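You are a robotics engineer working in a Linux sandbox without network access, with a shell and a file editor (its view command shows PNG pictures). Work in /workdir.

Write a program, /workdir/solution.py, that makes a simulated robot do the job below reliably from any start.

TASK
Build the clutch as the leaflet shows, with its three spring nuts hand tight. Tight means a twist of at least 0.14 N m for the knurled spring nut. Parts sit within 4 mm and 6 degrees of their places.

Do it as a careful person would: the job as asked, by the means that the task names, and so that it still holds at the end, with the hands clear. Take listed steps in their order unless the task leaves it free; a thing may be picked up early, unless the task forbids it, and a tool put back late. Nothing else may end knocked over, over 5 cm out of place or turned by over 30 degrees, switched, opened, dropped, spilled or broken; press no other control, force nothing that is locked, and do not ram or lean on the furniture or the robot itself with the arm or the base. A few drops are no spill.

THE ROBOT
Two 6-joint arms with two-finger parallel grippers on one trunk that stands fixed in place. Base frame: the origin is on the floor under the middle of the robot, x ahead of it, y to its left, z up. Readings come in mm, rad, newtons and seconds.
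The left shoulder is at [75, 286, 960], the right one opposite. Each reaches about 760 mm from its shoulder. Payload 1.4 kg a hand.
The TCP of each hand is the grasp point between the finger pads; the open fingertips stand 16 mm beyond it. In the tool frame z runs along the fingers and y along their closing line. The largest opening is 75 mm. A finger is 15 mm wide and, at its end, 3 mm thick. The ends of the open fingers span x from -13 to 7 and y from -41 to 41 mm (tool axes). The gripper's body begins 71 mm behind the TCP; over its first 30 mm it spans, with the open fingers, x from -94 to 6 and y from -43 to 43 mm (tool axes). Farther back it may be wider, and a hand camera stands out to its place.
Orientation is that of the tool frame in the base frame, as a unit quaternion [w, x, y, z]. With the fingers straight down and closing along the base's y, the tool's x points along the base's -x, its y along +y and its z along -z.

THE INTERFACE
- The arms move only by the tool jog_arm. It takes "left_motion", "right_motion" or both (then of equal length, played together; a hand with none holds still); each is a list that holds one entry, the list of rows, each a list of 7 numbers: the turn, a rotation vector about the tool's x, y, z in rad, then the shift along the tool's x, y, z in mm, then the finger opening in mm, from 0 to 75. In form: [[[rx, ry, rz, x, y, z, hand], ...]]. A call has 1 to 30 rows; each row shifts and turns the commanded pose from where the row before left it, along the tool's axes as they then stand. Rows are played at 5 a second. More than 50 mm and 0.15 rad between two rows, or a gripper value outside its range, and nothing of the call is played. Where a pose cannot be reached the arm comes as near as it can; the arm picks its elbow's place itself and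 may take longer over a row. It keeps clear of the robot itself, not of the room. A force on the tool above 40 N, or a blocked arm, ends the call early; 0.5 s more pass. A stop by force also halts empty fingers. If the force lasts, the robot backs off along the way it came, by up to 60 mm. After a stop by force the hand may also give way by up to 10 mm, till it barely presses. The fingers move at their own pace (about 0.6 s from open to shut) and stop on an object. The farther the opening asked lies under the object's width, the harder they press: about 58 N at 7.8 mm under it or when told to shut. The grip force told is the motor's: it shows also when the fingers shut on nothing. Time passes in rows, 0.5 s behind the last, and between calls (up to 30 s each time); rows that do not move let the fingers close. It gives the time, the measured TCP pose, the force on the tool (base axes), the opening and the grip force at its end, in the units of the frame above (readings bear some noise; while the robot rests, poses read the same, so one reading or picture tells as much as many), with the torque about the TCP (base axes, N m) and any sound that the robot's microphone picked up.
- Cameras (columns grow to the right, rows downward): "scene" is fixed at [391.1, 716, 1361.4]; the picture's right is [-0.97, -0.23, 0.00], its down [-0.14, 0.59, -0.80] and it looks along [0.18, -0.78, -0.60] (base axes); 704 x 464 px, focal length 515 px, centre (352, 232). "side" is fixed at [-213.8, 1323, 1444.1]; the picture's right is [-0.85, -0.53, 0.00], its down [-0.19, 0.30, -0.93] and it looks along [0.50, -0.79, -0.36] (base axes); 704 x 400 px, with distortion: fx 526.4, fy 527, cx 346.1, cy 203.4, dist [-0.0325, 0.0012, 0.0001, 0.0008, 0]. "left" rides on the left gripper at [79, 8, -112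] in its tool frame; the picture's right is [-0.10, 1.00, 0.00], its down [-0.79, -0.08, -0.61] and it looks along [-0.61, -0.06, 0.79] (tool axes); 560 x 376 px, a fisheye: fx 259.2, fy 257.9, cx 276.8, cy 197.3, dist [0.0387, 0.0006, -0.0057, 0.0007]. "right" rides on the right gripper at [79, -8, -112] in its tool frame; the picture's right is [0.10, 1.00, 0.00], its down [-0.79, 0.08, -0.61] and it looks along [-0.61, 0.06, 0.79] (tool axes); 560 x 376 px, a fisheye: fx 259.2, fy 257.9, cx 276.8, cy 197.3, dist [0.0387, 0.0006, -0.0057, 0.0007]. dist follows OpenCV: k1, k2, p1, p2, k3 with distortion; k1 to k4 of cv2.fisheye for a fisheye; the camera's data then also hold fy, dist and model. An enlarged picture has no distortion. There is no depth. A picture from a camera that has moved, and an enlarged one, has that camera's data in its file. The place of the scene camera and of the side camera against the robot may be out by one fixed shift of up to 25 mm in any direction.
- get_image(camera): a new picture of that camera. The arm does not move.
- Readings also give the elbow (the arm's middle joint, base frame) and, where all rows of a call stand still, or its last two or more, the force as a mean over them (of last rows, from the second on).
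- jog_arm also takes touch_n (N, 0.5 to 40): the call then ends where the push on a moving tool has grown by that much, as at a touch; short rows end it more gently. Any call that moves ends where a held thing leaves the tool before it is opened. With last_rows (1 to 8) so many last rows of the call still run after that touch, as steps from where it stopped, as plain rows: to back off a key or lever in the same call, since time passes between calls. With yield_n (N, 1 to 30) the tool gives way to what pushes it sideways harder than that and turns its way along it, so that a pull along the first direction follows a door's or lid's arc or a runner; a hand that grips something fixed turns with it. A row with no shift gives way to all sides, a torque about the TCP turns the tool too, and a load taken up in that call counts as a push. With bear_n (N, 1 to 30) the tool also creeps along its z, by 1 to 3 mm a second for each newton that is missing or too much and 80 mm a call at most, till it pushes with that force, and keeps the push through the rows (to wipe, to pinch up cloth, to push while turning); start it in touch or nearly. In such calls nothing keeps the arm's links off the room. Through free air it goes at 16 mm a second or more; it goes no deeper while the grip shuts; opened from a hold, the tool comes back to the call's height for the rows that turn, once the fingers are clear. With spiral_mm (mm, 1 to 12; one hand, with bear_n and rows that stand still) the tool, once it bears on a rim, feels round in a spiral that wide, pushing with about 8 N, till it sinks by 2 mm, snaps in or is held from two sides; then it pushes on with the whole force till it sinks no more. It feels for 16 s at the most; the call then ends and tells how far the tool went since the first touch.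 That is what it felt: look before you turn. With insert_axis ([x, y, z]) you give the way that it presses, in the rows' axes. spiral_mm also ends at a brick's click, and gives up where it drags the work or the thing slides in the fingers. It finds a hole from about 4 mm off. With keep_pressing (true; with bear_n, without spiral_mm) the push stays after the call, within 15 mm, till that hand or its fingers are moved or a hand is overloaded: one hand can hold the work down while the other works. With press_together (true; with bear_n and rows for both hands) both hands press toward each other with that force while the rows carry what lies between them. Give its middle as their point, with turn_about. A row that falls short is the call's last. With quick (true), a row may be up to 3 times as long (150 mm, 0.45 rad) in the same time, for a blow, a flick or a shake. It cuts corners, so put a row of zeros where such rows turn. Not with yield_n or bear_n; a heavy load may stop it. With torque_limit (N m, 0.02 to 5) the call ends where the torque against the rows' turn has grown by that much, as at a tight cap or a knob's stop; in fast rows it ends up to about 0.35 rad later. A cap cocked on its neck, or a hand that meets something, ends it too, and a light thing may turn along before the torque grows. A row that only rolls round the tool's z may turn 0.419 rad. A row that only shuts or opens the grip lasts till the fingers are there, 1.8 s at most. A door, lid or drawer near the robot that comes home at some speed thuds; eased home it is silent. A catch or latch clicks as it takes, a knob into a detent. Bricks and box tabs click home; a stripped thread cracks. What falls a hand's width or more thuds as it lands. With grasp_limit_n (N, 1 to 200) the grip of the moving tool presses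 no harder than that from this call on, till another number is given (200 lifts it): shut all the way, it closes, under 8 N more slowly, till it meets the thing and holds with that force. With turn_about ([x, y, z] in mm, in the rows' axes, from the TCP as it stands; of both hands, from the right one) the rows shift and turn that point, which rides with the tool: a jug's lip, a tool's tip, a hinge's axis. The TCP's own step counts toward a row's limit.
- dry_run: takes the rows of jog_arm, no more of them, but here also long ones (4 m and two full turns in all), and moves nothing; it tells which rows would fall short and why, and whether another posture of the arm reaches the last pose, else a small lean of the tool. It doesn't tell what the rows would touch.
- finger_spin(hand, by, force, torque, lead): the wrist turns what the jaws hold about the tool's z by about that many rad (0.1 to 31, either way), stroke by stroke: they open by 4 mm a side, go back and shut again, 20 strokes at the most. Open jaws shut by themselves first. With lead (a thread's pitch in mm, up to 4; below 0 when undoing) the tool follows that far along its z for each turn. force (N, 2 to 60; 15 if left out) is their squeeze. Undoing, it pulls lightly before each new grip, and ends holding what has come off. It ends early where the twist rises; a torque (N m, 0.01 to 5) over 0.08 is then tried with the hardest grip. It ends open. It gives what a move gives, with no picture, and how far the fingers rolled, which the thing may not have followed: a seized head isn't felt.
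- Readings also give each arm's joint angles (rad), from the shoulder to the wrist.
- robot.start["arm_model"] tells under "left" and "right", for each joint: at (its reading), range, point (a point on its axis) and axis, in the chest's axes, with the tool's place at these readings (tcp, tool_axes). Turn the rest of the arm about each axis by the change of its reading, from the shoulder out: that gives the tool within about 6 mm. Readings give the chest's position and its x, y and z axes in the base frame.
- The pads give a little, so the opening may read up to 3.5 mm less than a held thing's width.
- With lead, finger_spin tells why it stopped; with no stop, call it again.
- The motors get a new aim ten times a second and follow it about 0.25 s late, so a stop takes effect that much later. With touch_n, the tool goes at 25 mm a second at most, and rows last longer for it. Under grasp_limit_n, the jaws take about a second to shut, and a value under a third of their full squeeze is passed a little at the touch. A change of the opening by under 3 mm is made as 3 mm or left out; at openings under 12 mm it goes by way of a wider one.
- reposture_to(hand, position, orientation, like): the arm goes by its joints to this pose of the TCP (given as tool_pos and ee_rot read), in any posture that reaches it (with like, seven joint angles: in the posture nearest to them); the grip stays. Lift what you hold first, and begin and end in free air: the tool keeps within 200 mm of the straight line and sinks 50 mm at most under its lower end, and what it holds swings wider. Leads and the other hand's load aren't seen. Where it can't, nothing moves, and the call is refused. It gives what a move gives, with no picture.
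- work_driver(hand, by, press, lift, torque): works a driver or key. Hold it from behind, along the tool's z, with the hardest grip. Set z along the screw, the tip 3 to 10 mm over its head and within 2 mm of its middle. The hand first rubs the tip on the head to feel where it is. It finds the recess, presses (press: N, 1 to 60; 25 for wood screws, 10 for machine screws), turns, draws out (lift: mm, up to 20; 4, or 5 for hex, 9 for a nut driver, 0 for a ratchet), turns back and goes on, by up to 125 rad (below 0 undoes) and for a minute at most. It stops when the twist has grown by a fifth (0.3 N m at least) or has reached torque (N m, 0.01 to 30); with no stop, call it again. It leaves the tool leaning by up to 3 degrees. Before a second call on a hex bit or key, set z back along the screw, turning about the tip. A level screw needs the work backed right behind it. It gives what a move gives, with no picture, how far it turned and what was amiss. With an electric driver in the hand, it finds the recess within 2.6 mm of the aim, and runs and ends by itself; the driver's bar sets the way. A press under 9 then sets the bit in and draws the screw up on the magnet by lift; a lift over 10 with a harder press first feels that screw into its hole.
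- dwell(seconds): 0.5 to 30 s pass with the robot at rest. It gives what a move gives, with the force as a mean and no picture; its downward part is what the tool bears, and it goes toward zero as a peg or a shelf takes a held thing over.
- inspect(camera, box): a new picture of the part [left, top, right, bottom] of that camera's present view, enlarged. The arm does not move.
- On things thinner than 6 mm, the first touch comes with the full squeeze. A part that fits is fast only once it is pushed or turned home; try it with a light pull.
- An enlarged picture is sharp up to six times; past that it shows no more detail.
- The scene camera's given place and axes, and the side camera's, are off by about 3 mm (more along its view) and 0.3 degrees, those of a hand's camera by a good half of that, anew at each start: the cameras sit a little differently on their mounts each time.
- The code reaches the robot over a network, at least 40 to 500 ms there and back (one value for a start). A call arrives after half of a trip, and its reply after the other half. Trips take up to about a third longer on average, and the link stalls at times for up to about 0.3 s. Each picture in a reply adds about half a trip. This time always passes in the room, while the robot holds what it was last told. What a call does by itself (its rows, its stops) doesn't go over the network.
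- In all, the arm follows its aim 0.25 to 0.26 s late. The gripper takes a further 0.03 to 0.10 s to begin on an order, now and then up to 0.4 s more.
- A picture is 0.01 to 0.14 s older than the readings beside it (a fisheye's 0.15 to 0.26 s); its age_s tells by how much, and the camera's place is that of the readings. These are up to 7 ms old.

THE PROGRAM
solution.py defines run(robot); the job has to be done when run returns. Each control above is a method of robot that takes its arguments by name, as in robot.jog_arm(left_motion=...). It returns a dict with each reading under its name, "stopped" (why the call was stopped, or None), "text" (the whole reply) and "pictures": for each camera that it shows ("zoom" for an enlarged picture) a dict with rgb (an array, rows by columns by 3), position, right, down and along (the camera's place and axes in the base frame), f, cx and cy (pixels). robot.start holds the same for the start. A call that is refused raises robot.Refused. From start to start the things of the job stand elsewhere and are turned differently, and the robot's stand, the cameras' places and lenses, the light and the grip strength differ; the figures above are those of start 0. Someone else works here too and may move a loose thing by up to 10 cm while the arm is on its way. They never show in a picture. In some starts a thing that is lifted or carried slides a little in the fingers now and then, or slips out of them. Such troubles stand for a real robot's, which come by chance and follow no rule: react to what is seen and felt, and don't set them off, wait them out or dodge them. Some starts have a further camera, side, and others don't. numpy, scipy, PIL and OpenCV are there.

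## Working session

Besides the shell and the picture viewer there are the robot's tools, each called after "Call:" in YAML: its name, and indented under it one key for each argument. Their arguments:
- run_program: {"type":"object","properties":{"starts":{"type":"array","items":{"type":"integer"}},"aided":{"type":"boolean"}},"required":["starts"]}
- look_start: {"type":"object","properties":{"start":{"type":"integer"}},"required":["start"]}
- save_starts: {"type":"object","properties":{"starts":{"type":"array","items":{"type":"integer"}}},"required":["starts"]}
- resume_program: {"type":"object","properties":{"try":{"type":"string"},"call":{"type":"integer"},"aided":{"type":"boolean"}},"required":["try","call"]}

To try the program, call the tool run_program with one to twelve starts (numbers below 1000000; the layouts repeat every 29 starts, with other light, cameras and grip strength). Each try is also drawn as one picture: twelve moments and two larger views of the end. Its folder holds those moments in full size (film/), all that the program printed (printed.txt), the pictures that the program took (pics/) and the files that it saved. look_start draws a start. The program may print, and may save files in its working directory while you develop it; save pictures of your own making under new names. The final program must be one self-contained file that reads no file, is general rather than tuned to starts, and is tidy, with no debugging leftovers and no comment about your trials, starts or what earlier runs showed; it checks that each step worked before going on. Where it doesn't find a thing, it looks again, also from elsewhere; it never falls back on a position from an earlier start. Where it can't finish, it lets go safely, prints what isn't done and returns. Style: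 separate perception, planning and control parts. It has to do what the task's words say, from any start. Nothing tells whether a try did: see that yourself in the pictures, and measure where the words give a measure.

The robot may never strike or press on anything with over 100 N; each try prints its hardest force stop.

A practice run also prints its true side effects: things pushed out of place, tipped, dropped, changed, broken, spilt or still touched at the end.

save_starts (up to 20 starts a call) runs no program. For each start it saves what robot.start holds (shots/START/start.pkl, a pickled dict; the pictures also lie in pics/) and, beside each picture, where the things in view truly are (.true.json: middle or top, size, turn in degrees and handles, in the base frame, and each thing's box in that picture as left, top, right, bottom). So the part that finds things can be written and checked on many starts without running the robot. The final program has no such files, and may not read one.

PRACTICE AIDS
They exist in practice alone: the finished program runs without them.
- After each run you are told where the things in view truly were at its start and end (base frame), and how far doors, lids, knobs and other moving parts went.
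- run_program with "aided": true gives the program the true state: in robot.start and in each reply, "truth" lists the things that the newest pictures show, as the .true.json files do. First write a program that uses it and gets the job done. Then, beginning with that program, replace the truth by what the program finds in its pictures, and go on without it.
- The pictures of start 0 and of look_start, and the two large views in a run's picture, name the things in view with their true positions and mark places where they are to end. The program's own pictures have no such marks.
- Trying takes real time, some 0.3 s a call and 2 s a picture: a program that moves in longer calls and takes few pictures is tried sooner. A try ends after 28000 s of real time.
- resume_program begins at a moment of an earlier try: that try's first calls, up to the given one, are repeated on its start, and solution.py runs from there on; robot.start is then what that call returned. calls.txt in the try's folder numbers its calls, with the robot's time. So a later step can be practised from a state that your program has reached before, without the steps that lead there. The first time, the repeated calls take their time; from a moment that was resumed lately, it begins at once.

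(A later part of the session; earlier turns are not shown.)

```bash
cd /workdir && cat src/f_plan.py
```

```text
from e_world import *


# ======================================================================================
# PLANNING 1: where to look from
# ======================================================================================
CLEAR_Z = TABLE_Z + 125.0
ARMS_APART = 165.0
ARM_STAND_X, ARM_STAND_Z = 180.0, 870.0


def tool_axes(azimuth, pitch):
    """Fingers that lean from straight down by pitch toward the azimuth, and close level."""
    return rot_z(azimuth) @ rot([0, -pitch, 0]) @ np.diag([-1.0, 1.0, -1.0])


def lowest(poses, points):
    """The height of the lowest of some points that ride with each pose."""
    return (poses[..., 2, :3] @ points.T).min(-1) + poses[..., 2, 3]


def apart(first, second):
    return float(np.linalg.norm(first[:, None] - second, axis=2).min())


def sightline(bearing, elevation):
    return np.cos(elevation) * heading(bearing) + np.sin(elevation) * UP


def viewpoint(arm, target, radius, wished, distance, avoided=None):
    """A tool pose above the work whose camera sees a disc from near a wished direction and distance."""
    turns = np.array([tool_axes(arm.azimuth_of(target) + a, p)
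                      for a in rad(np.arange(-100, 101, 10)) for p in rad(np.arange(-32, 41, 8))])
    least = max(np.arctan(radius / distance), rad(10))
    rays = unit([(-np.tan(least + more), np.tan(aside), 1.0) for more in rad([0, 6, 12]) for aside in rad([0, -18, 18])])
    turn, ray, factor = (a.ravel() for a in np.meshgrid(range(len(turns)), range(len(rays)), [1, 1.12, 1.25, 1.45]))
    R, ray = turns[turn], rays[ray]
    poses = frames(target - np.einsum("nij,nj->ni", R, arm.mount[:3, 3] + distance * factor[:, None] * ray), R)
    q, margin = arm.postures(poses)
    cost = (np.arccos(np.clip(-np.einsum("nij,nj->ni", R, ray) @ wished, -1, 1)) + np.log(factor)
            + np.maximum(0.3 - margin, 0) + 0.2 * np.abs(ray[:, 1]) + 0.6 * np.abs(ray[:, 0] + 0.25)
            + 0.05 * np.abs(q[:, 5]) + 0.03 * np.abs(q - arm.q).max(1))
    usable = np.flatnonzero((margin > 0.12) & (lowest(poses, arm.outline) > CLEAR_Z))
    for i in usable[np.argsort(cost[usable])]:
        if avoided is None or apart(arm.kinematics.skeleton(q[i]), avoided) > ARMS_APART:
            return poses[i]
    return None


# ======================================================================================
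# PLANNING 2: how to hold a part, and how to get it from where it is to where it goes
# ======================================================================================
Grip = collections.namedtuple("Grip", "pose width cost grounded", defaults=(0.0, False))
Hold = collections.namedtuple("Hold", "cost tool part opening")
Move = collections.namedtuple("Move", "cost arm grip pick place")
NO_HOLD = Hold(np.inf, None, None, None)


def axis_grips(height, pad, width, pitches, azimuths=(0,)):
    """Grips across the axis at a height, with a point of the pads (x, z) there."""
    turns = [tool_axes(rad(a), rad(p)) for a in azimuths for p in pitches]
    return [Grip(frame(height * UP - R @ [pad[0], 0.0, pad[1]], R), width) for R in turns]


def end_grips(shape):
    """Grips along the axis, for a part that lies with its side against something."""
    turns = [rot([side * np.pi / 2, 0, 0]) for side in (-1, 1)]
    return [Grip(frame(shape.height / 2 * UP - R @ [PAD[0], 0.0, depth], R), shape.height, cost)
            for R in turns for depth, cost in ((11.0, 1.5), (17.0, 2.0))]


def ring_grips(radius, width, thickness, azimuth=0.0):
    """Grips across a ring's width with the pads' contact centred on a radius.

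    The fingertips bite below the ring or, failing that, slide in on the ground that it lies on."""
    grips = []
    outline = np.array([(FINGER_BACK, 0, FINGER_END), (FINGER_FRONT, 0, FINGER_END), (-26.0, 0, -10.8), (7.5, 0, -10.8)])
    for side, pitch, (bite, risk) in itertools.product((-1, 1), range(5, 61, 5), ((5.5, 0.0), (4.0, 0.6), (-0.5, 1.5))):
        ahead, _, up = (outline @ tool_axes(0.0, rad(pitch)).T).T
        level = up[0] + bite + thickness / 2
        contact = (np.interp(level, up[:3], ahead[:3]) + np.interp(level, up[::3], ahead[::3])) / 2
        facing = azimuth + side * np.pi / 2
        position = polar(radius, azimuth, thickness / 2 - level) - contact * heading(facing)
        grips.append(Grip(frame(position, tool_axes(facing, rad(pitch))), width, risk, bite < 0))
    return grips


ANY_PITCH = range(-180, 180, 5)
GRIPS = {FRICTION: ring_grips(49.7, 13.5, 3.0, rad(22.5)),
         STEEL: ring_grips(49.2, 13.0, 2.0),
         PRESSURE: axis_grips(22.0, (2.5, 12.0), 15.5, range(0, 66, 5), range(0, 120, 10)),
         LIFTER: axis_grips(17.0, (2.0, 10.5), 15.5, ANY_PITCH),
         CUP: axis_grips(21.3, (1.5, 9.0), 25.0, range(-115, 116, 5)) + axis_grips(8.0, (2.5, 12.0), 21.0, range(120, 241, 5)),
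         SPRING: axis_grips(25.0, (2.5, 12.0), 15.5, range(-90, 91, 5)),
         NUT: axis_grips(9.0, (2.5, 12.0), 18.3, range(-90, 91, 5)) + axis_grips(4.1, (2.5, 12.0), 18.3, range(95, 266, 5))}
GRIPS.update({shape: GRIPS[shape] + end_grips(shape) for shape in LYING})
HIGHEST_DROP = {FRICTION: 34.0, STEEL: 32.0, LIFTER: 10.0, PRESSURE: 7.0, CUP: 15.0, SPRING: 14.0, NUT: 0.0}
NUT_OPENING = 28.0
SAFE_LEAN = {FRICTION: 14.0, STEEL: 14.0, CUP: 18.0, NUT: 30.0, SPRING: 7.0}


class Room:
    """What a hand has to keep clear of near a point."""

    def __init__(self, world, centre, but=None):
        near = [(shape, pose) for shape, pose in world.solids(but) if norm((pose[:3, 3] - centre)[:2]) < 220 + shape.radius]
        self.solids = [(shape, inv(pose), shape.bounds(pose)[:, 2].max(), shape.middle(pose)) for shape, pose in near]
        self.cloud = np.vstack([np.zeros((0, 3))] + [apply(pose, shape.cloud) for shape, pose in near])
        self.back = world.bench()[:, 0].max()

    def clearance(self, tool, opening):
        """The hand's least distance from anything, beyond the berths that its pieces want; 6 mm is plenty."""
        model = hand(round(opening))
        corners, berths = apply(tool, model.corners.reshape(-1, 3)), np.repeat(model.BERTHS, 8)
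        low = corners[:, 2] - berths
        least = min(6.0, low.min() - TABLE_Z, self.back - corners[:, 0].max())
        for shape, back, top, middle in self.solids:
            near = (low < top + 6) & (np.linalg.norm(corners - middle, axis=1) < shape.radius + shape.height / 2 + 10)
            if near.any():
                least = min(least, (shape.distance(apply(back, corners[near])) - berths[near]).min())
        if least < 0:
            return least
        points = apply(inv(tool), self.cloud[self.cloud[:, 2] > low.min() - 6])
        return min(least, model.clearance(points[(points[:, 2] < 22) & (np.abs(points[:, 1]) < 55)]))


def strain(arm, tools):
    """What tool poses cost an arm, which must also be able to rise from them; infinite if out of its reach."""
    corners = hand(30).corners.reshape(-1, 3)
    ahead, heights = (tools[..., i, :3] @ corners.T + tools[..., i, 3:] for i in (0, 2))
    bottom, off_stand = heights.min(-1), np.maximum(ahead - ARM_STAND_X, heights - ARM_STAND_Z).min(-1)
    q, margin = arm.postures(tools)
    raised = frames(tools[..., :3, 3] + np.maximum(CLEAR_Z + 20 - bottom, 0)[..., None] * UP, tools[..., :3, :3])
    margin = np.minimum(margin, arm.postures(raised)[1] + 0.03)
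    pitch = np.arccos(np.clip(-tools[..., 2, 2], -1, 1))
    cost = 4 * np.maximum(0.25 - margin, 0) + 0.1 * np.abs(q[..., 5]) + 0.5 * np.maximum(pitch - rad(25), 0)
    cost = cost + 0.03 * np.maximum(30 - off_stand, 0)
    return np.where((margin > 0.055) & (bottom > TABLE_Z - 35) & (off_stand > 0), cost, np.inf)


class Site:
    """The ways for an arm to hold a shape at one pose, with each of some grips.

    The part may be let go up to a drop above the pose, or leaning. The hand also has to clear a sweep about the vertical."""

    def __init__(self, arm, room, shape, pose, grips, spares, drop=0.0, leans=(0.0,), sweep=()):
        self.room, self.grips, self.spares, self.drop, self.sweep, self.pivot = room, grips, spares, drop, sweep, pose[:3, 3]
        held = np.array([grip.pose for grip in grips])[:, None]
        tools = np.concatenate([self.leaning(pose @ shape.turns @ held, rad(lean), shape.radius) for lean in leans], 1)
        self.tools, self.known = tools, {}
        self.costs = np.max([strain(arm, turned(np.eye(4), a * UP, self.pivot) @ tools) for a in (0.0, *sweep)], 0)
        self.costs += np.repeat(np.abs(leans) / (np.abs(leans).max() + 1e-9), len(shape.turns))

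    def leaning(self, tools, angle, radius):
        """Tool poses turned about their closing line through the part's foot, which stays clear of the floor."""
        R = Rotation.from_rotvec(angle * tools[..., :3, 1].reshape(-1, 3)).as_matrix().reshape(tools.shape[:2] + (3, 3))
        return frames(self.pivot + radius * abs(np.sin(angle)) * UP - R @ self.pivot, R) @ tools

    def clearance(self, tool, opening, width):
        least = self.room.clearance(tool, opening)
        others = [turned(tool, a * UP, self.pivot) for a in self.sweep] + [shifted(tool, h * UP) for h in (8, 20)]
        for other, gap in [(tool, width)] + [(other, opening) for other in others]:
            least = min(least, self.room.clearance(other, gap)) if least > 0 else least
        return least

    def best(self, k):
        """The best hold with grip k."""
        if k not in self.known:
            grip, best, found = self.grips[k], NO_HOLD, 0
            for i in np.argsort(self.costs[k]):
                if self.costs[k, i] >= best.cost or found >= 6:
                    break
                hold = min((self.fitted(grip, self.tools[k, i], self.costs[k, i], spare) for spare in self.spares),
                           key=lambda other: other.cost)
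                best, found = min(best, hold, key=lambda other: other.cost), found + (hold is not NO_HOLD)
            self.known[k] = best
        return self.known[k]

    def fitted(self, grip, tool, cost, spare):
        """A hold at the height, up to the allowed drop, that best trades the drop against the hand's room."""
        best, rise, opening = NO_HOLD, 0.0, grip.width + spare
        while True:
            raised = shifted(tool, rise * UP)
            clear = self.clearance(raised, opening, grip.width)
            total = cost + 0.06 * rise + 0.35 * max(2.5 - clear, 0) + 0.08 * (max(self.spares) - spare)
            if clear > 0.3 and total < best.cost:
                best = Hold(total, raised, raised @ inv(grip.pose), opening)
            if clear > 2.3 or rise >= self.drop:
                return best
            rise = min(rise + max(2.0 - clear, 0.8), self.drop)


class Planner:
    def __init__(self, arms, world):
        self.arms, self.world = list(arms), world

    def pick_site(self, arm, thing, pose):
        room = Room(self.world, pose[:3, 3], but=thing)
        return Site(arm, room, thing.shape, pose, GRIPS[thing.shape], (13.0, 8.0))

    def seat_site(self, arm, thing, seat, grips):
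        pose, shape = self.world.basket @ seat, thing.shape
        return Site(arm, Room(self.world, pose[:3, 3], but=thing), shape, pose, grips, (7.0,), HIGHEST_DROP[shape],
                    sweep=rad([-20.0, -40.0]) if shape is NUT else ())

    def rest_site(self, arm, thing, pose, grips):
        lean = SAFE_LEAN.get(thing.shape, 0.0) * (tilt_of(pose) < 0.1)
        return Site(arm, Room(self.world, pose[:3, 3], but=thing), thing.shape, pose, grips, (8.0,), 3.0,
                    lean * np.array([0, -0.5, 0.5, -1, 1]) if lean else (0.0,))

    @staticmethod
    def link(arm, source, target):
        """The best move between two sites, or None."""
        own = np.array([grip.cost for grip in source.grips])
        bounds, best, found = own + source.costs.min(1) + target.costs.min(1), None, 0
        for k in np.argsort(bounds):
            if bounds[k] >= (best.cost if best else np.inf) or found >= 8:
                break
            if source.best(k) is not NO_HOLD and target.best(k) is not NO_HOLD:
                cost, found = own[k] + source.best(k).cost + target.best(k).cost, found + 1
                if not best or cost < best.cost:
                    best = Move(cost, arm, source.grips[k], source.best(k), target.best(k))
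        return best

    def picks(self, thing, pose):
        sites = [(arm, self.pick_site(arm, thing, way)) for arm in self.arms for way in thing.shape.ways_up(pose)]
        return [(arm, site) for arm, site in sites if np.isfinite(site.costs).any()]

    def cheapest(self, picks, target):
        """The best move from any of some pick sites to the site that a function gives for an arm."""
        targets = {arm: target(arm) for arm in {arm for arm, _ in picks}}
        moves = (self.link(arm, site, targets[arm]) for arm, site in picks)
        return min(filter(None, moves), key=lambda move: move.cost, default=None)

    def to_seat(self, thing, picks, seat):
        return self.cheapest(picks, lambda arm: self.seat_site(arm, thing, seat, GRIPS[thing.shape]))

    def to_rest(self, thing, picks, pose):
        return self.cheapest(picks, lambda arm: self.rest_site(arm, thing, pose, GRIPS[thing.shape]))

    def free_spots(self, thing):
        """Places to put a thing down: a plate on free rails, a small part on flat ground near either arm or both."""
        world, others = self.world, self.world.solids(but=thing)
        if thing.shape in PLATES:
            return sorted(world.rests(but=thing), key=lambda rest: norm(rest - thing.middle))
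        trays = [(shape, pose) for shape, pose in others if isinstance(shape, Tray)]
        grid = list(itertools.product(range(-165, 126, 12), range(-165, 166, 12), [0]))
        points = np.vstack([apply(pose, grid) for _, pose in trays])
        points[:, 2] = world.floor(points)
        cloud = np.vstack([apply(pose, shape.cloud) for shape, pose in others])
        room = cKDTree(cloud[:, :2]).query(points[:, :2])[0]
        points, room = points[(room > 19) & (points[:, 2] < TRAY_Z + 1)], room[(room > 19) & (points[:, 2] < TRAY_Z + 1)]
        reach = np.array([np.linalg.norm((points - arm.kinematics.base)[:, :2], axis=1) for arm in self.arms])
        own = np.argmin([norm((thing.middle - arm.kinematics.base)[:2]) for arm in self.arms])
        spots = []
        for cost, count in ((np.abs(reach[own] - 400), 3), (reach.max(0), 2), (np.abs(reach[1 - own] - 400), 1)):
            cost = cost - 3 * np.minimum(room, 35)
            for _ in range(count):
                spots.append(points[cost.argmin()])
                cost = cost + 1000 * (np.linalg.norm(points - spots[-1], axis=1) < 45)
        return spots

    def standing(self, thing):
        return [frame(spot) for spot in self.free_spots(thing)]

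    def lying(self, thing):
        """Poses in which a small part would lie on the free spots, the ones across the arms' reach first."""
        shape, poses = thing.shape, []
        for aside, spot in itertools.product(rad([90, -90, 60, -60, 120, -120, 30, -30, 150, -150, 0, 180]), self.free_spots(thing)[:2]):
            arm = min(self.arms, key=lambda arm: norm((spot - arm.kinematics.base)[:2]))
            pose = frame(R=rot_z(arm.azimuth_of(spot) + aside) @ rot([0, rad(LYING[shape]), 0]))
            poses.append(shifted(pose, spot - [*shape.middle(pose)[:2], lowest(pose, shape.cloud)]))
        return poses

    def next_move(self, thing, seat):
        """The move that seats a thing, or else one that puts it down in a better way; and that resting pose.

        Without a seat, any free spot will do."""
        picks = self.picks(thing, thing.pose)
        direct = None if seat is None else self.to_seat(thing, picks, seat)
        if direct or not picks:
            return direct, None
        handy = [pose for pose in self.standing(thing)
                 if seat is None or self.to_seat(thing, self.picks(thing, pose), seat)]
        for pose in handy:
            move = self.to_rest(thing, picks, pose)
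            if move:
                return move, pose
        fallback = None, None
        for pose in self.lying(thing) if thing.shape in LYING else []:
            move = self.to_rest(thing, picks, pose)
            if move:
                later = self.picks(thing, pose)
                if any(self.to_rest(thing, later, upright) for upright in handy[:3]):
                    return move, pose
                fallback = fallback if fallback[0] else (move, pose)
        return fallback

    def placing(self, arm, thing, width, seat=None, rest=None):
        """The best hold for letting go of the held thing, as it now sits in the hand, at a seat or a resting pose."""
        grips = [Grip(inv(self.world.estimator.local("part")), width)]
        site = self.seat_site(arm, thing, seat, grips) if rest is None else self.rest_site(arm, thing, rest, grips)
        return None if site.best(0) is NO_HOLD else site.best(0)

    def dumping(self, arm, thing, lean):
        """A free spot, and the tool pose that brings whatever the hand holds down to the ground there."""
        held = thing.shape.middle(self.world.estimator.local("part"))
        for spot, pitch in itertools.product(self.free_spots(thing), rad([15, 30, 45, 0])):
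            R = rot(lean * heading(arm.azimuth_of(spot))) @ tool_axes(arm.azimuth_of(spot), pitch)
            tool = frame(spot - [*(R @ held)[:2], lowest(frame(R=R), arm.outline) - 2.0], R)
            if np.isfinite(strain(arm, tool)) and Room(self.world, spot, but=thing).clearance(tool, arm.gap + 15) > 0:
                return spot, tool
        return None, None

    def seat(self, shape):
        """Where the next part of a shape goes, in the basket's frame; a nut is first set on its stud's end."""
        built = self.world.built
        stack = FLOOR + sum(other.height for other, _ in built if other in (FRICTION, STEEL))
        if shape in PLATES or shape is LIFTER:
            return frame((FLOOR if shape is LIFTER else stack) * UP)
        plate = next(pose for other, pose in built if other is PRESSURE)
        stud = next(stud for stud in STUDS if all(other is not shape or norm(pose[:2, 3] - stud[:2]) > 10 for other, pose in built))
        guides = [pose[:3, 3] for other, pose in built if other is CUP] if shape is SPRING else apply(plate, STUDS)
        guide = min(guides, key=lambda point: norm((point - stud)[:2]))
        share, height = {CUP: (0.6, CUP_SEAT), SPRING: (1.0, CUP_SEAT + 1.5), NUT: (0.0, NUT_START)}[shape]
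        return frame([*(stud + share * (guide - stud))[:2], height])

    def strokes(self, nut, widest=rad(90)):
        """The arm, its grip at the start of a clockwise stroke and the angle of the stroke that turns a nut best."""
        pose = frame([*nut.pose[:2, 3], TABLE_Z + NUT_SEAT])
        room, step, best = Room(self.world, pose[:3, 3], but=nut), rad(5), (-np.inf, None, None, 0.0)
        for arm, pitch in itertools.product(self.arms, range(5, 71, 5)):
            azimuths = deg(arm.azimuth_of(pose[:3, 3])) + np.arange(70, -71, -5)
            grips = np.array([grip.pose for grip in axis_grips(7.5, (1.5, 10.0), 18.3, [pitch], azimuths)])
            costs, run = strain(arm, pose @ grips), []
            for i in range(len(grips)):
                free = costs[i] < 1.1 and room.clearance(pose @ grips[i], NUT_OPENING) > 2.0
                run = (run + [i])[-int(widest / step) - 1:] if free else []
                worth = step * len(run) - 0.5 * costs[run].max(initial=0.0)
                if len(run) > 4 and worth > best[0]:
                    best = worth, arm, grips[run[0]], step * (len(run) - 1)
        return best[1:]
```

```bash
cd /workdir && cat src/g_control.py
```

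```text
from f_plan import *


# ======================================================================================
# CONTROL 1: moving an arm by true poses, and taking pictures
# ======================================================================================
class Trouble(Exception):
    """A step did not work; the job looks again and tries anew."""


class Swung(Trouble):
    """The fingers have closed in on a part, but they still hold it."""


class Lost(Trouble):
    """A part is no longer where it was; it is likely to be near a place."""

    def __init__(self, message, place):
        super().__init__(message)
        self.place = place


class Arm:
    SAG = 7.0

    def __init__(self, rig, name, kinematics):
        self.rig, self.name, self.kinematics, self.estimator = rig, name, kinematics, rig.estimator
        self.read = None
        self.note(rig.robot.start)
        self.command, self.opening, self.in_step = self.read, min(self.gap, 75.0), True
        self.lens = View(name, rig.robot.start["pictures"][name])
        self.mount = inv(self.read) @ self.lens.read_pose
        self.load, self.load_gap, self.hang = None, 0.0, 0.0

    def note(self, reply):
        """Take in the readings; the joint angles are made to agree with the finer pose reading."""
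        name, before = self.name, self.read
        q = np.array(reply[name + "_joint angles"])[MOVING_JOINTS]
        position = np.array(reply[name + "_tool_pos"])
        stated = Rotation.from_quat(np.roll(reply[name + "_ee_rot"], -1)).as_matrix()
        T, J = self.kinematics.jacobian(q)
        weight = np.r_[[1 / 0.1] * 3, [1 / 0.0007] * 3]
        A = np.vstack([J * weight[:, None], np.eye(6) / 0.0007])
        q = q + np.linalg.lstsq(A, np.r_[weight * offset(frame(position, stated), T), np.zeros(6)], rcond=None)[0]
        read = frame(position, self.kinematics.forward(q)[:3, :3])
        if before is not None and not np.array_equal(q, self.q):
            moved = offset(read, before)
            self.estimator.travelled(name, norm(moved[:3]) + 200 * norm(moved[3:]), q - self.q)
        self.q, self.read, self.gap = q, read, reply[name + "_finger_gap"]
        self.force, self.torque = np.array(reply[name + "_wrist_force"]), np.array(reply[name + "_wrist_torque"])

    @property
    def pose(self):
        return self.estimator.tool(self.name, self.q, self.read)

    @property
    def camera(self):
        return self.pose @ self.estimator.mount(self.name, self.mount)

    @property
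    def other(self):
        return next(arm for arm in self.rig.arms.values() if arm is not self)

    @property
    def skeleton(self):
        return self.kinematics.skeleton(self.q)

    @property
    def outline(self):
        """The outermost points of the hand and of what it holds, in the tool's frame."""
        corners = hand(round(self.gap)).corners.reshape(-1, 3)
        return np.vstack([corners, self.load.bounds(self.estimator.local("part"))]) if self.load else corners

    def twist_about(self, point):
        """The torque (N m) that is felt about the vertical through a point, the joints' friction included."""
        return self.torque[2] + np.cross(self.pose[:3, 3] - point, self.force)[2] / 1000

    def azimuth_of(self, point):
        away = np.asarray(point) - self.kinematics.base
        return float(np.arctan2(away[1], away[0]))

    def postures(self, poses):
        """Roughly, the joint readings for true tool poses, and how far they are from the limits of reach."""
        errors, x = self.estimator.errors[self.name], self.estimator.state(self.name)
        poses = poses @ inv(nudged(np.eye(4), x[ArmErrors.TOOL]))
        poses[..., :3, 3] -= errors.shift(x, poses)
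        q, spare = self.kinematics.solve(poses)
        q = q - errors.slack(x, q)
        return q, self.kinematics.margin(q, spare)

    def reading_for(self, pose):
        """The reading at which the tool truly has a pose."""
        read = pose
        for _ in range(4):
            read = read @ inv(self.estimator.tool(self.name, self.kinematics.solve(read)[0], read)) @ pose
        return read

    def play(self, commands, openings=None, **options):
        """Send commanded poses, in the frame of the readings, as rows; tell why they were cut short, if so."""
        openings = [self.opening] * len(commands) if openings is None else openings
        for first in range(0, len(commands), 30):
            rows, last = [], self.command
            for pose, opening in zip(commands[first:first + 30], openings[first:first + 30]):
                step = inv(last) @ pose
                rows.append([*map(float, rotvec(step[:3, :3])), *map(float, step[:3, 3]), float(opening)])
                last = pose
            reply = self.rig.move("jog_arm", **{self.name + "_motion": [rows]}, **options)
            self.command, self.opening = last, rows[-1][6]
            reason = reply["stopped"] or next((f"{key}: {reply[key]}" for key in reply if "out of reach" in key), None)
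            if reason:
                self.command, self.in_step = shifted(self.read, self.SAG * UP), False
            if self.load and abs(self.gap - self.load_gap) > 0.8: log("  gap", self.load_gap, self.gap)  # DEV
            self.check_load()
            if reason:
                return reason
        return None

    def check_load(self):
        if self.load and self.gap < self.load_gap - min(4.5, self.load_gap / 2):
            load, self.load = self.load, None
            self.set_opening(self.opening)
            if self.gap < 0.6:
                raise Lost(f"the {load.name} slipped out of the {self.name} hand", self.pose[:3, 3])
            self.load, self.load_gap = load, self.gap
            raise Swung(f"the {load.name} has swung round in the {self.name} hand")

    def resume(self):
        """After a call was cut short, tie the commanded pose to the present one again, if the arm has room for that."""
        if not self.in_step:
            goal = shifted(self.read, self.SAG * UP)
            with contextlib.suppress(Trouble):
                self.rig.move("reposture_to", hand=self.name, position=goal[:3, 3].tolist(),
                              orientation=np.roll(Rotation.from_matrix(goal[:3, :3]).as_quat(), 1).tolist(),
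                              like=np.insert(self.q, 2, 0.0).tolist())
                self.command, self.in_step = goal, True
            if not self.in_step: log("resume refused")  # DEV

    @staticmethod
    def straight(start, goal, step, turn=0.1):
        way = offset(goal, start)
        count = int(max(1, np.ceil(norm(way[:3]) / step), np.ceil(norm(way[3:]) / turn)))
        return [nudged(start, way * (i + 1) / count) for i in range(count)]

    def swing_over(self, start, goal, step):
        """Commands along an eased line in joint space, lifted where the hand or its load would dip."""
        q = self.kinematics.solve(np.array([start, goal]))[0]
        outline = self.outline
        for count in itertools.count(2):
            t = np.linspace(0, 1, count + 1)
            postures = q[0] + np.outer(t - np.sin(2 * np.pi * t) / (8 * np.pi), q[1] - q[0])
            poses = [start, *map(self.kinematics.forward, postures[1:-1]), goal]
            hops = np.array([offset(b, a) for a, b in zip(poses, poses[1:])])
            if np.linalg.norm(hops[:, :3], axis=1).max() < step and np.linalg.norm(hops[:, 3:], axis=1).max() < 0.11:
                break
        heights = [lowest(self.estimator.tool(self.name, *pair), outline) for pair in zip(postures, poses)]
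        level = min(heights[0], heights[-1], CLEAR_Z + self.SAG)
        return [shifted(pose, max(level - height, 0) * UP) for pose, height in zip(poses[1:], heights[1:])], postures

    def travel(self, goal, opening=None, precedence=True):
        """Rise clear of the work, swing over and come down to a true pose; the other arm gives way if need be."""
        reason = ""
        for _ in range(3):
            rise, drop = (max(CLEAR_Z - lowest(pose, self.outline), 0.0) for pose in (self.pose, goal))
            if rise > 10:
                self.play(self.straight(self.command, shifted(self.command, (rise + 5) * UP), 15.0))
            if precedence and "other arm" in reason:
                self.other.park(precedence=False)
            self.resume()
            over = shifted(self.reading_for(shifted(goal, drop * UP)), self.SAG * UP)
            commands, postures = self.swing_over(self.command, over, 25.0 if self.load else 35.0)
            gaps = [apart(self.kinematics.skeleton(q), self.other.skeleton) for q in postures]
            if precedence and min(gaps) < min(ARMS_APART - 20, max(gaps[0] - 5, gaps[-1] + 1)):
                self.other.park(precedence=False)
            if drop:
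                commands += self.straight(over, shifted(self.reading_for(goal), self.SAG * UP), 15.0)
            commands += commands[-1:] * 2
            reason = self.play(commands, None if opening is None else [opening] * len(commands))
            if not reason:
                log("travel", self.name, "lag", fmt(offset(self.read, self.command)), "r %.0f" % norm((self.read[:3, 3] - self.kinematics.base)[:2]))  # DEV
                self.hang = self.read[2, 3] - self.command[2, 3]
                return
        raise Trouble(f"the {self.name} arm did not get to its goal")

    def park(self, precedence=True):
        spot = frame([*(self.kinematics.base[:2] + [250, 0]), TABLE_Z + 250], tool_axes(0.0, 0.0))
        if norm(offset(spot, self.pose)) > 45:
            self.travel(spot, precedence=precedence)

    def shift(self, step, pace=10.0, **options):
        """Move by a step (a shift, or a shift and a turn) from the present command."""
        commands = self.straight(self.command, nudged(self.command, np.r_[step, np.zeros(6 - len(step))]), pace)
        return self.play(commands + commands[-1:], **options)

    def set_opening(self, opening, **options):
        return self.play([self.command] * 2, [opening] * 2, **options)

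    @property
    def pressing(self):
        """How much farther (mm) the command lies below the tool than when it came down through free air."""
        return self.read[2, 3] - self.command[2, 3] - self.hang

    def miss(self, goal, point):
        """What a point of the tool still has to shift, and the tool to turn, to reach a goal pose."""
        pose = self.pose
        return np.r_[apply(goal, point) - apply(pose, point), offset(goal, pose)[3:]]

    def correct(self, step, point):
        """Shift and turn the command about a point of the tool, never far from where the tool is."""
        wanted = turned(shifted(self.command, step[:3]), step[3:], apply(self.command, point) + step[:3])
        resting = shifted(self.read, self.SAG * UP)
        limit = np.r_[[9.0] * 2, 16.0, [rad(6)] * 3] + np.abs(step) * (norm(step[:3]) > 8)
        commands = self.straight(self.command, nudged(resting, np.clip(offset(wanted, resting), -limit, limit)), 6.0, 0.05)
        if self.play(commands + commands[-1:]):
            raise Trouble(f"the {self.name} arm was stopped")

    def settle(self, goal, point, across, upright, turn_deg, tries=8):
        """Correct the command until the tool rests at a goal pose, within some tolerances; tell if it does."""
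        trace = []  # DEV
        for attempt in range(tries + 1):
            miss = self.miss(goal, point)
            trace.append(fmt(miss))  # DEV
            close = norm(miss[:2]) < across and abs(miss[2]) < upright and norm(miss[3:]) < rad(turn_deg)
            if close or attempt == tries:
                log("  settle", attempt, trace[0], "->", trace[-1], "press %.1f" % self.pressing, "" if close else "UNSETTLED")  # DEV
                return close
            miss[2] *= abs(miss[2]) > 0.6 * upright
            self.correct(0.8 * miss, point)

    def lower(self, goal, point, pace=3.0, most=7.0, patience=1):
        """Come straight down to a goal pose, pressing no farther than most; tell the height that is left.

        Where it is held up, the tool keeps feeling toward the goal's vertical for some more steps."""
        trace = []  # DEV
        for _ in range(60):
            miss = self.miss(goal, point)
            trace.append("%.1f,%.1f,%.1f/%.0f" % (*miss[:3], self.pressing))  # DEV
            patience -= self.pressing > most - 1.5
            if miss[2] > -0.7 or patience < 0:
                break
            step = miss * np.r_[[0.7 if norm(miss[:2]) > 0.3 else 0.0] * 2, 1.0, [0.5] * 3]
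            step[2] = max(step[2] + np.clip(self.pressing - 1.0, 0.0, -0.6 * step[2]), -pace, self.pressing - most)
            self.correct(step, point)
        log("  lower", " ".join(trace), "turn", np.round(deg(miss[3:]), 1))  # DEV
        return -miss[2]


class Rig:
    """The robot with its two arms, its cameras and what has been learnt about them."""

    def __init__(self, robot):
        self.robot = robot
        start = robot.start
        chest = frame(start["chest position"], Rotation.from_matrix(np.array(start["chest axes"]).T).as_matrix())
        kinematics = {name: Kinematics(start["arm_model"][name], chest) for name in ("left", "right")}
        self.estimator = Estimator(kinematics)
        self.arms = {name: Arm(self, name, k) for name, k in kinematics.items()}
        self.fixed = {name: View(name, picture) for name, picture in start["pictures"].items()
                      if name not in self.arms}

    def ask(self, tool, **arguments):
        try:
            reply = getattr(self.robot, tool)(**arguments)
        except self.robot.Refused as refusal:
            raise Trouble(f"{tool} was refused: {refusal}") from refusal
        replied(tool, reply)  # DEV
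        return reply

    def move(self, tool, **arguments):
        reply = self.ask(tool, **arguments)
        for arm in self.arms.values():
            arm.note(reply)
        return reply

    def register(self, view):
        if view.camera in self.arms:
            arm = self.arms[view.camera]
            view.q, view.mount, view.read_tool = arm.q, arm.mount, arm.read
        view.pose = self.estimator.camera(view)
        view.blockers = [(hand(round(arm.gap)), arm.pose) for arm in self.arms.values()]
        return view

    def picture(self, camera):
        return self.register(View(camera, self.ask("get_image", camera=camera)["pictures"][camera]))

    def zoom(self, camera, points, padding=8.0):
        """An enlarged picture that holds the points with some padding (mm), or None if they are out of view."""
        if camera in self.arms:
            lens, pose = self.arms[camera].lens, self.arms[camera].camera
        else:
            lens = self.fixed[camera]
            pose = self.estimator.camera(lens)
        points = np.atleast_2d(points)
        pixels = lens.project(points, pose)
        pad = padding * lens.focal[0] / np.linalg.norm(points - pose[:3, 3], axis=1).min()
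        low, high = np.maximum(pixels.min(0) - pad, 0), np.minimum(pixels.max(0) + pad, lens.size)
        if (high - low).min() < 8:
            return None
        box = [int(low[0]), int(low[1]), int(np.ceil(high[0])), int(np.ceil(high[1]))]
        return self.register(View(camera, self.ask("inspect", camera=camera, box=box)["pictures"]["zoom"]))

    def calibrate_mount(self, arm):
        """Learn how a hand's camera sits from where its own fingers show."""
        fingers = Fingers(arm.gap)
        view = self.register(arm.lens)
        for _ in range(2):
            view.blockers = []
            H = self.estimator.sighting(view, lambda x: self.estimator.tool(arm.name, arm.q, arm.read, x), ())
            fit = locate(view, fingers, arm.pose, H @ self.estimator.P @ H.T + spread(0.3, 0.05))
            if fit.quality > 0.55:
                self.estimator.see_fingers(view, fit)
            log("mount", arm.name, fit.quality, fmt(self.estimator.state(arm.name)[ArmErrors.MOUNT]))  # DEV
            view = view is arm.lens and self.zoom(arm.name, apply(arm.pose, fingers.edges(arm.mount[:3, 3])[0]), 3.0)
```

```bash
cd /workdir && cat src/h_look.py
```

```text
from g_control import *


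# ======================================================================================
# CONTROL 2: going to look
# ======================================================================================
BENCH = np.array([600.0, 0.0, TABLE_Z]), (220, 300)
TRAY_ASIDE = 255.0
FAINT_MATCH = 0.05


def disc(centre, radius, heights=(0.0,)):
    return np.array([centre + polar(radius, a, z) for a in np.arange(12) * np.pi / 6 for z in heights])


def at_home(pose, seat):
    return pose is not None and norm(pose[:2, 3] - seat[:2, 3]) < 3 and abs(pose[2, 3] - seat[2, 3]) < 2.2 \
        and tilt_of(pose) < rad(4)


class Scout:
    def __init__(self, rig, world):
        self.rig, self.world = rig, world

    def look_from(self, arm, target, radius, distance, elevation_deg=90.0, aside_deg=0.0):
        """Bring a hand's camera over a target, or toward the arm's own base and aside from there."""
        wished = sightline(arm.azimuth_of(target) + np.pi + rad(aside_deg), rad(elevation_deg))
        pose = viewpoint(arm, target, radius, wished, distance)
        if pose is None:
            raise Trouble(f"the {arm.name} hand has no place to look from")
        arm.travel(pose)

    def basket_view(self, camera, padding=6.0):
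        return self.rig.zoom(camera, disc(self.world.basket[:3, 3], 68, (35, 95)), padding)

    def find_basket(self):
        for camera in ("scene", "right", "left", "side"):
            if camera in self.rig.arms:
                self.look_from(self.rig.arms[camera], BENCH[0], 200, 400, 65)
            elif camera not in self.rig.fixed:
                continue
            for guess in scan(self.rig.picture(camera), BASKET, *BENCH, rad(np.arange(0, 90, 10)), count=4):
                view = self.rig.zoom(camera, disc(guess[:3, 3], 110, (0, 90)), 5)
                if view is not None:
                    guess = scan(view, BASKET, guess[:3, 3], (24, 24), rad(np.arange(0, 90, 3)), count=1)[0]
                    if self.world.discover(view, BASKET, [turned(guess, i * np.pi / 2 * UP) for i in range(4)], 0.45):
                        return
        raise Trouble("the basket was not found")

    def check_basket(self):
        """Find the basket anew if it is no longer where it was."""
        arm = self.nearest_arm(self.world.basket[:3, 3])
        self.look_from(arm, self.world.basket[:3, 3] + 50 * UP, 80, 300, 65)
        if not self.world.sight(self.basket_view(arm.name, 20), BASKET):
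            for arm in self.rig.arms.values():
                arm.park()
            self.find_basket()

    def calibrate(self, arm):
        """Learn an arm's errors from the basket, seen from several sides."""
        seen = 0
        for distance, elevation, aside in ((330, 65, 0), (260, 50, 40), (250, 45, -35), (300, 75, 0), (280, 55, 15)):
            self.look_from(arm, self.world.basket[:3, 3] + 50 * UP, 80, distance, elevation, aside)
            seen += bool(self.world.sight(self.basket_view(arm.name, 8 if seen else 45), BASKET))
            if seen == 3:
                return
        raise Trouble(f"the {arm.name} hand does not see the basket")

    def find_tray(self, tray, arm):
        centre = self.world.basket[:3, 3] + [0, TRAY_ASIDE * np.sign(arm.kinematics.base[1]), 0]
        for distance, aside in ((400, 0), (450, 30), (450, -30)):
            self.look_from(arm, centre - [20, 0, 0], 185, distance, 90 - abs(aside), 3 * aside)
            view = self.rig.zoom(arm.name, disc(centre, 215), 0)
            guesses = scan(view, tray, centre, (90, 90), rad(np.arange(-15, 16, 2.5)), count=2)
            if self.world.discover(view, tray, guesses, 0.4):
                return view
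        raise Trouble(f"the {tray.name} was not found")

    def examine(self, arm, centre, radius):
        """Bring the map up to date around a centre; what is new in a wide view is identified in a close one."""
        world, view = self.world, self.rig.zoom(arm.name, disc(centre, radius + 20), 0)
        if view is None:
            return
        for tray in (PARTS_TRAY, PLATE_TRAY):
            if tray in world.fixtures and norm((self.rig.estimator.pose(tray.name)[:3, 3] - centre)[:2]) < radius + 120:
                world.sight(view, tray)
        keep(f"{CALLS[0]:03d}_wide", view, solids=[(s.name, p) for s, p in world.solids()], centre=centre, radius=radius)  # DEV
        world.recheck(view)
        self.find_plates(arm, view, centre, radius)
        self.find_small(arm, view)

    def find_plates(self, arm, view, centre, radius):
        """Identify missing plates on the rails, and then wherever edges show that nothing known explains."""
        world = self.world
        for rest in world.rests():
            if world.missing(PLATES) and view.shows(disc(rest, 56), 0.6):
                self.identify(identify_plate, arm, rest, 80, world.missing(PLATES), 0.6)
        if not world.missing(PLATES):
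            return
        rests, misses = plate_rests(world, grid(centre, (radius, radius), 4.0)), 0
        while world.missing(PLATES) and misses < 3:
            field = view.unexplained(world.solids(), 2.5 * view.scale_at(centre))
            score, pose = max((likeliest_plate(view, field, shape, rests, 7.5) for shape in world.missing(PLATES)),
                              key=lambda match: match[0])
            log("rims", np.round(pose[:3, 3]), score)  # DEV
            if score < FAINT_MATCH:
                return
            rests = rests[np.linalg.norm(rests[:, :3, 3] - pose[:3, 3], axis=1) > 15]
            misses += not self.identify(identify_plate, arm, pose[:3, 3], 80, world.missing(PLATES), 0.6)

    def find_small(self, arm, view):
        """Identify what stands out from the ground; a kind that is not missing needs a better fit."""
        world, tried = self.world, []
        while len(tried) < 16:
            patches = [(point, kinds) for point, kinds in Contrast(view, world).patches()
                       if kinds and view.shows(disc(point, 15)) and all(norm(point - p) > 6 for p in tried)]
            if not patches:
                break
            point, kinds = patches[0]
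            tried.append(point)
            kinds = [shape for shape in kinds if world.missing([shape]) or any(t.shape is shape for t in world.loose)]
            if kinds:
                self.identify(identify_small, arm, point, 36, kinds, 0.45)

    def identify(self, method, arm, point, radius, shapes, least):
        world, view = self.world, self.rig.zoom(arm.name, disc(point, radius), 0)
        if view is not None:
            keep(f"{CALLS[0]:03d}_{method.__name__}", view, solids=[(s.name, p) for s, p in self.world.solids()], point=point, shapes=[s.name for s in shapes])  # DEV
            score, thing = method(world, view, point, shapes)
            log(snap(method.__name__, view, [(thing.shape, thing.pose)] if thing else []), method.__name__, score, thing and thing.shape.name, thing and fpose(thing.pose))  # DEV
            if thing and score > (least if world.missing([thing.shape]) else 0.6):
                world.loose.append(thing)
                return True
        return False

    def nearest_arm(self, point):
        return min(self.rig.arms.values(), key=lambda arm: norm((point - arm.kinematics.base)[:2]))

    def survey(self):
        """Find the basket and the trays, get to know both arms, and map the parts."""
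        for arm in self.rig.arms.values():
            self.rig.calibrate_mount(arm)
        self.find_basket()
        for tray, arm in zip((PLATE_TRAY, PARTS_TRAY), (self.rig.arms["left"], self.rig.arms["right"])):
            arm.other.park()
            self.calibrate(arm)
            self.find_tray(tray, arm)
            self.examine(arm, self.rig.estimator.pose(tray.name)[:3, 3], 170)
        self.search(KINDS, rounds=1)
        for thing in self.world.loose:
            thing.ribs = 3.0 * (self.world.rest_height(thing) is not None)

    def search(self, shapes, near=None, rounds=3):
        """Look over the bench, first near a point if there is one, until no piece of some shapes is missing."""
        world = self.world
        parts, plates = (self.rig.estimator.pose(tray.name) for tray in (PARTS_TRAY, PLATE_TRAY))
        stations = [*apply(parts, [(-100, 90, 0), (-100, -80, 0), (70, -80, 0), (70, 90, 0), (-130, 230, 0)]),
                    *apply(plates, [(70, -90, 0), (70, 80, 0), (-100, 80, 0), (-100, -90, 0)]), world.basket[:3, 3]]
        if near is not None:
            spot = np.r_[near[:2], TABLE_Z]
            stations = [spot] + sorted(stations, key=lambda station: norm(station - spot))
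        for elevation, aside in ((90, 0), (60, 70), (60, -70))[:rounds]:
            for station in stations:
                if not world.missing(shapes):
                    return
                log("search", [s.name for s in world.missing(shapes)], np.round(station))  # DEV
                arm = self.nearest_arm(station)
                self.look_from(arm, station, 125, 310, elevation, aside)
                if norm(station - world.basket[:3, 3]) < 220:
                    world.sight(self.basket_view(arm.name), BASKET)
                self.examine(arm, station, 130)

    def part_view(self, camera, padding=9.0):
        return self.rig.zoom(camera, self.world.followed.shape.bounds(self.world.part), padding)

    def study(self, thing):
        """Look closely at a thing and its neighbours, and from more sides if it is not plain how it rests."""
        world, arm, middle = self.world, self.nearest_arm(thing.middle), thing.middle
        world.unfollow()
        self.look_from(arm, middle, 60 + thing.shape.radius, 250, 80)
        if world.on_clutch(thing):
            world.sight(self.basket_view(arm.name), BASKET)
        self.examine(arm, np.r_[middle[:2], TABLE_Z], 60 + thing.shape.radius)
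        if thing not in world.loose:
            raise Lost(f"the {thing.shape.name} is no longer where it was", middle)
        world.follow(thing)
        seen = [world.sight(self.part_view(arm.name), thing)]
        for aside in (-60, 60, 0):
            if any(seen) and (world.rest_height(thing) is not None or len(seen) > 2) \
                    and (thing.shape is not NUT or abs(thing.ribs) > 1.0):
                break
            self.look_from(arm, middle, 20 + thing.shape.radius, 190, 50 if aside else 38, aside)
            self.sight_fixtures(arm, middle)
            seen.append(world.sight(self.part_view(arm.name), thing))
        world.unfollow()
        if not any(seen):
            raise Lost(f"the {thing.shape.name} is not what it seemed", middle)
        if thing.shape is NUT and thing.ribs < 0:
            thing.pose, thing.ribs = NUT.flipped(thing.pose), -thing.ribs
        world.follow(thing)

    def sight_fixtures(self, arm, point):
        """Tie a hand's camera to the fixtures near a point."""
        view = self.rig.zoom(arm.name, disc(np.r_[point[:2], TABLE_Z], 120), 0)
        for fixture in self.world.fixtures:
            if norm((self.rig.estimator.pose(fixture.name)[:3, 3] - point)[:2]) < (130 if fixture is BASKET else 230):
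                self.world.sight(view, fixture)

    def post_witness(self, arm, tools):
        """Have the other hand's camera watch the basket, clear of an arm that will take some tool poses."""
        witness, target = arm.other, self.world.basket[:3, 3] + 75 * UP
        postures = np.vstack([arm.q, arm.postures(np.array(tools))[0]])
        postures = np.vstack([np.linspace(a, b, 4) for a, b in zip(postures, postures[1:])])
        avoided = np.vstack([arm.kinematics.skeleton(q) for q in postures])
        watching = norm(witness.camera[:3, 3] - target) < 430 and self.rig.register(witness.lens).shows(disc(target, 65))
        if not watching or apart(witness.skeleton, avoided) < ARMS_APART - 10:
            wished = sightline(np.sign(witness.kinematics.base[1]) * rad(100), rad(38))
            pose = viewpoint(witness, target, 75, wished, 290, avoided)
            witness.park() if pose is None else witness.travel(pose)

    def watch(self, arm, cameras=()):
        """Sight the basket and the followed part from an arm's own camera and from others; count where it was seen."""
        world, thing, seen = self.world, self.world.followed, 0
        for camera in (arm.name, *cameras):
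            lens = self.rig.register(self.rig.arms[camera].lens)
            if camera != arm.name and len(lens.outline(thing.shape, world.part, world.solids(but=thing))[0]) < 50:
                continue
            view = self.rig.zoom(camera, np.vstack([disc(world.basket[:3, 3], 68, (35, 95)), thing.shape.bounds(world.part)]), 5)
            if world.sight(view, BASKET):
                close_up = camera == arm.name and thing.shape not in PLATES
                seen += bool(world.sight(self.part_view(camera) if close_up else view, thing))
        return seen

    def find_seated(self, arm, shape, guesses):
        """A part's pose in the basket's frame, or None; it is looked at from more sides unless it is at the first guess."""
        pose = None
        for aside in (0, 45, -45):
            found = self.fit_seated(arm, shape, guesses, aside)
            pose = pose if found is None else found
            if at_home(pose, guesses[0]):
                break
        return pose

    def fit_seated(self, arm, shape, guesses, aside_deg):
        """The pose near one of some guesses at which a part shows best in the hands' cameras."""
        world = self.world
        self.look_from(arm, world.basket[:3, 3] + 60 * UP, 75, 215, 60, aside_deg)
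        views = [view for view in map(self.basket_view, self.rig.arms) if world.sight(view, BASKET)]
        if not views:
            return None
        for view in views:
            view.pose = self.rig.estimator.camera(view)
        keep(f"seated{len(world.built)}_{CALLS[0]}", views[0], others=[(v.camera, cv2.imencode('.png', v.rgb)[1], v.pose, v.focal, v.centre) for v in views[1:]], shape=shape.name, guesses=guesses, basket=world.basket, solids=[(s.name, p) for s, p in world.solids()])  # DEV
        covariance = spread([1.5, 1.5, 2.0], [2.5, 2.5, 90 if shape is SPRING else 2.0])
        fits = [refine(views, shape, world.basket @ guess, world.basket @ guess, covariance, world.solids(), WIDE)
                for guess in guesses]
        best = max(fits, key=lambda fit: fit.score + 0.04 * at_home(inv(world.basket) @ fit.pose, guesses[0]))
        log("seated", [snap("seated", v, [(shape, best.pose)], blockers=world.solids()) for v in views], " ".join("%.2f(%.0f,t%.0f)" % (f.quality, f.pose[2, 3] - TABLE_Z, deg(tilt_of(f.pose))) for f in fits), fpose(inv(world.basket) @ best.pose))  # DEV
        return inv(world.basket) @ best.pose if best.quality > 0.48 else None
```

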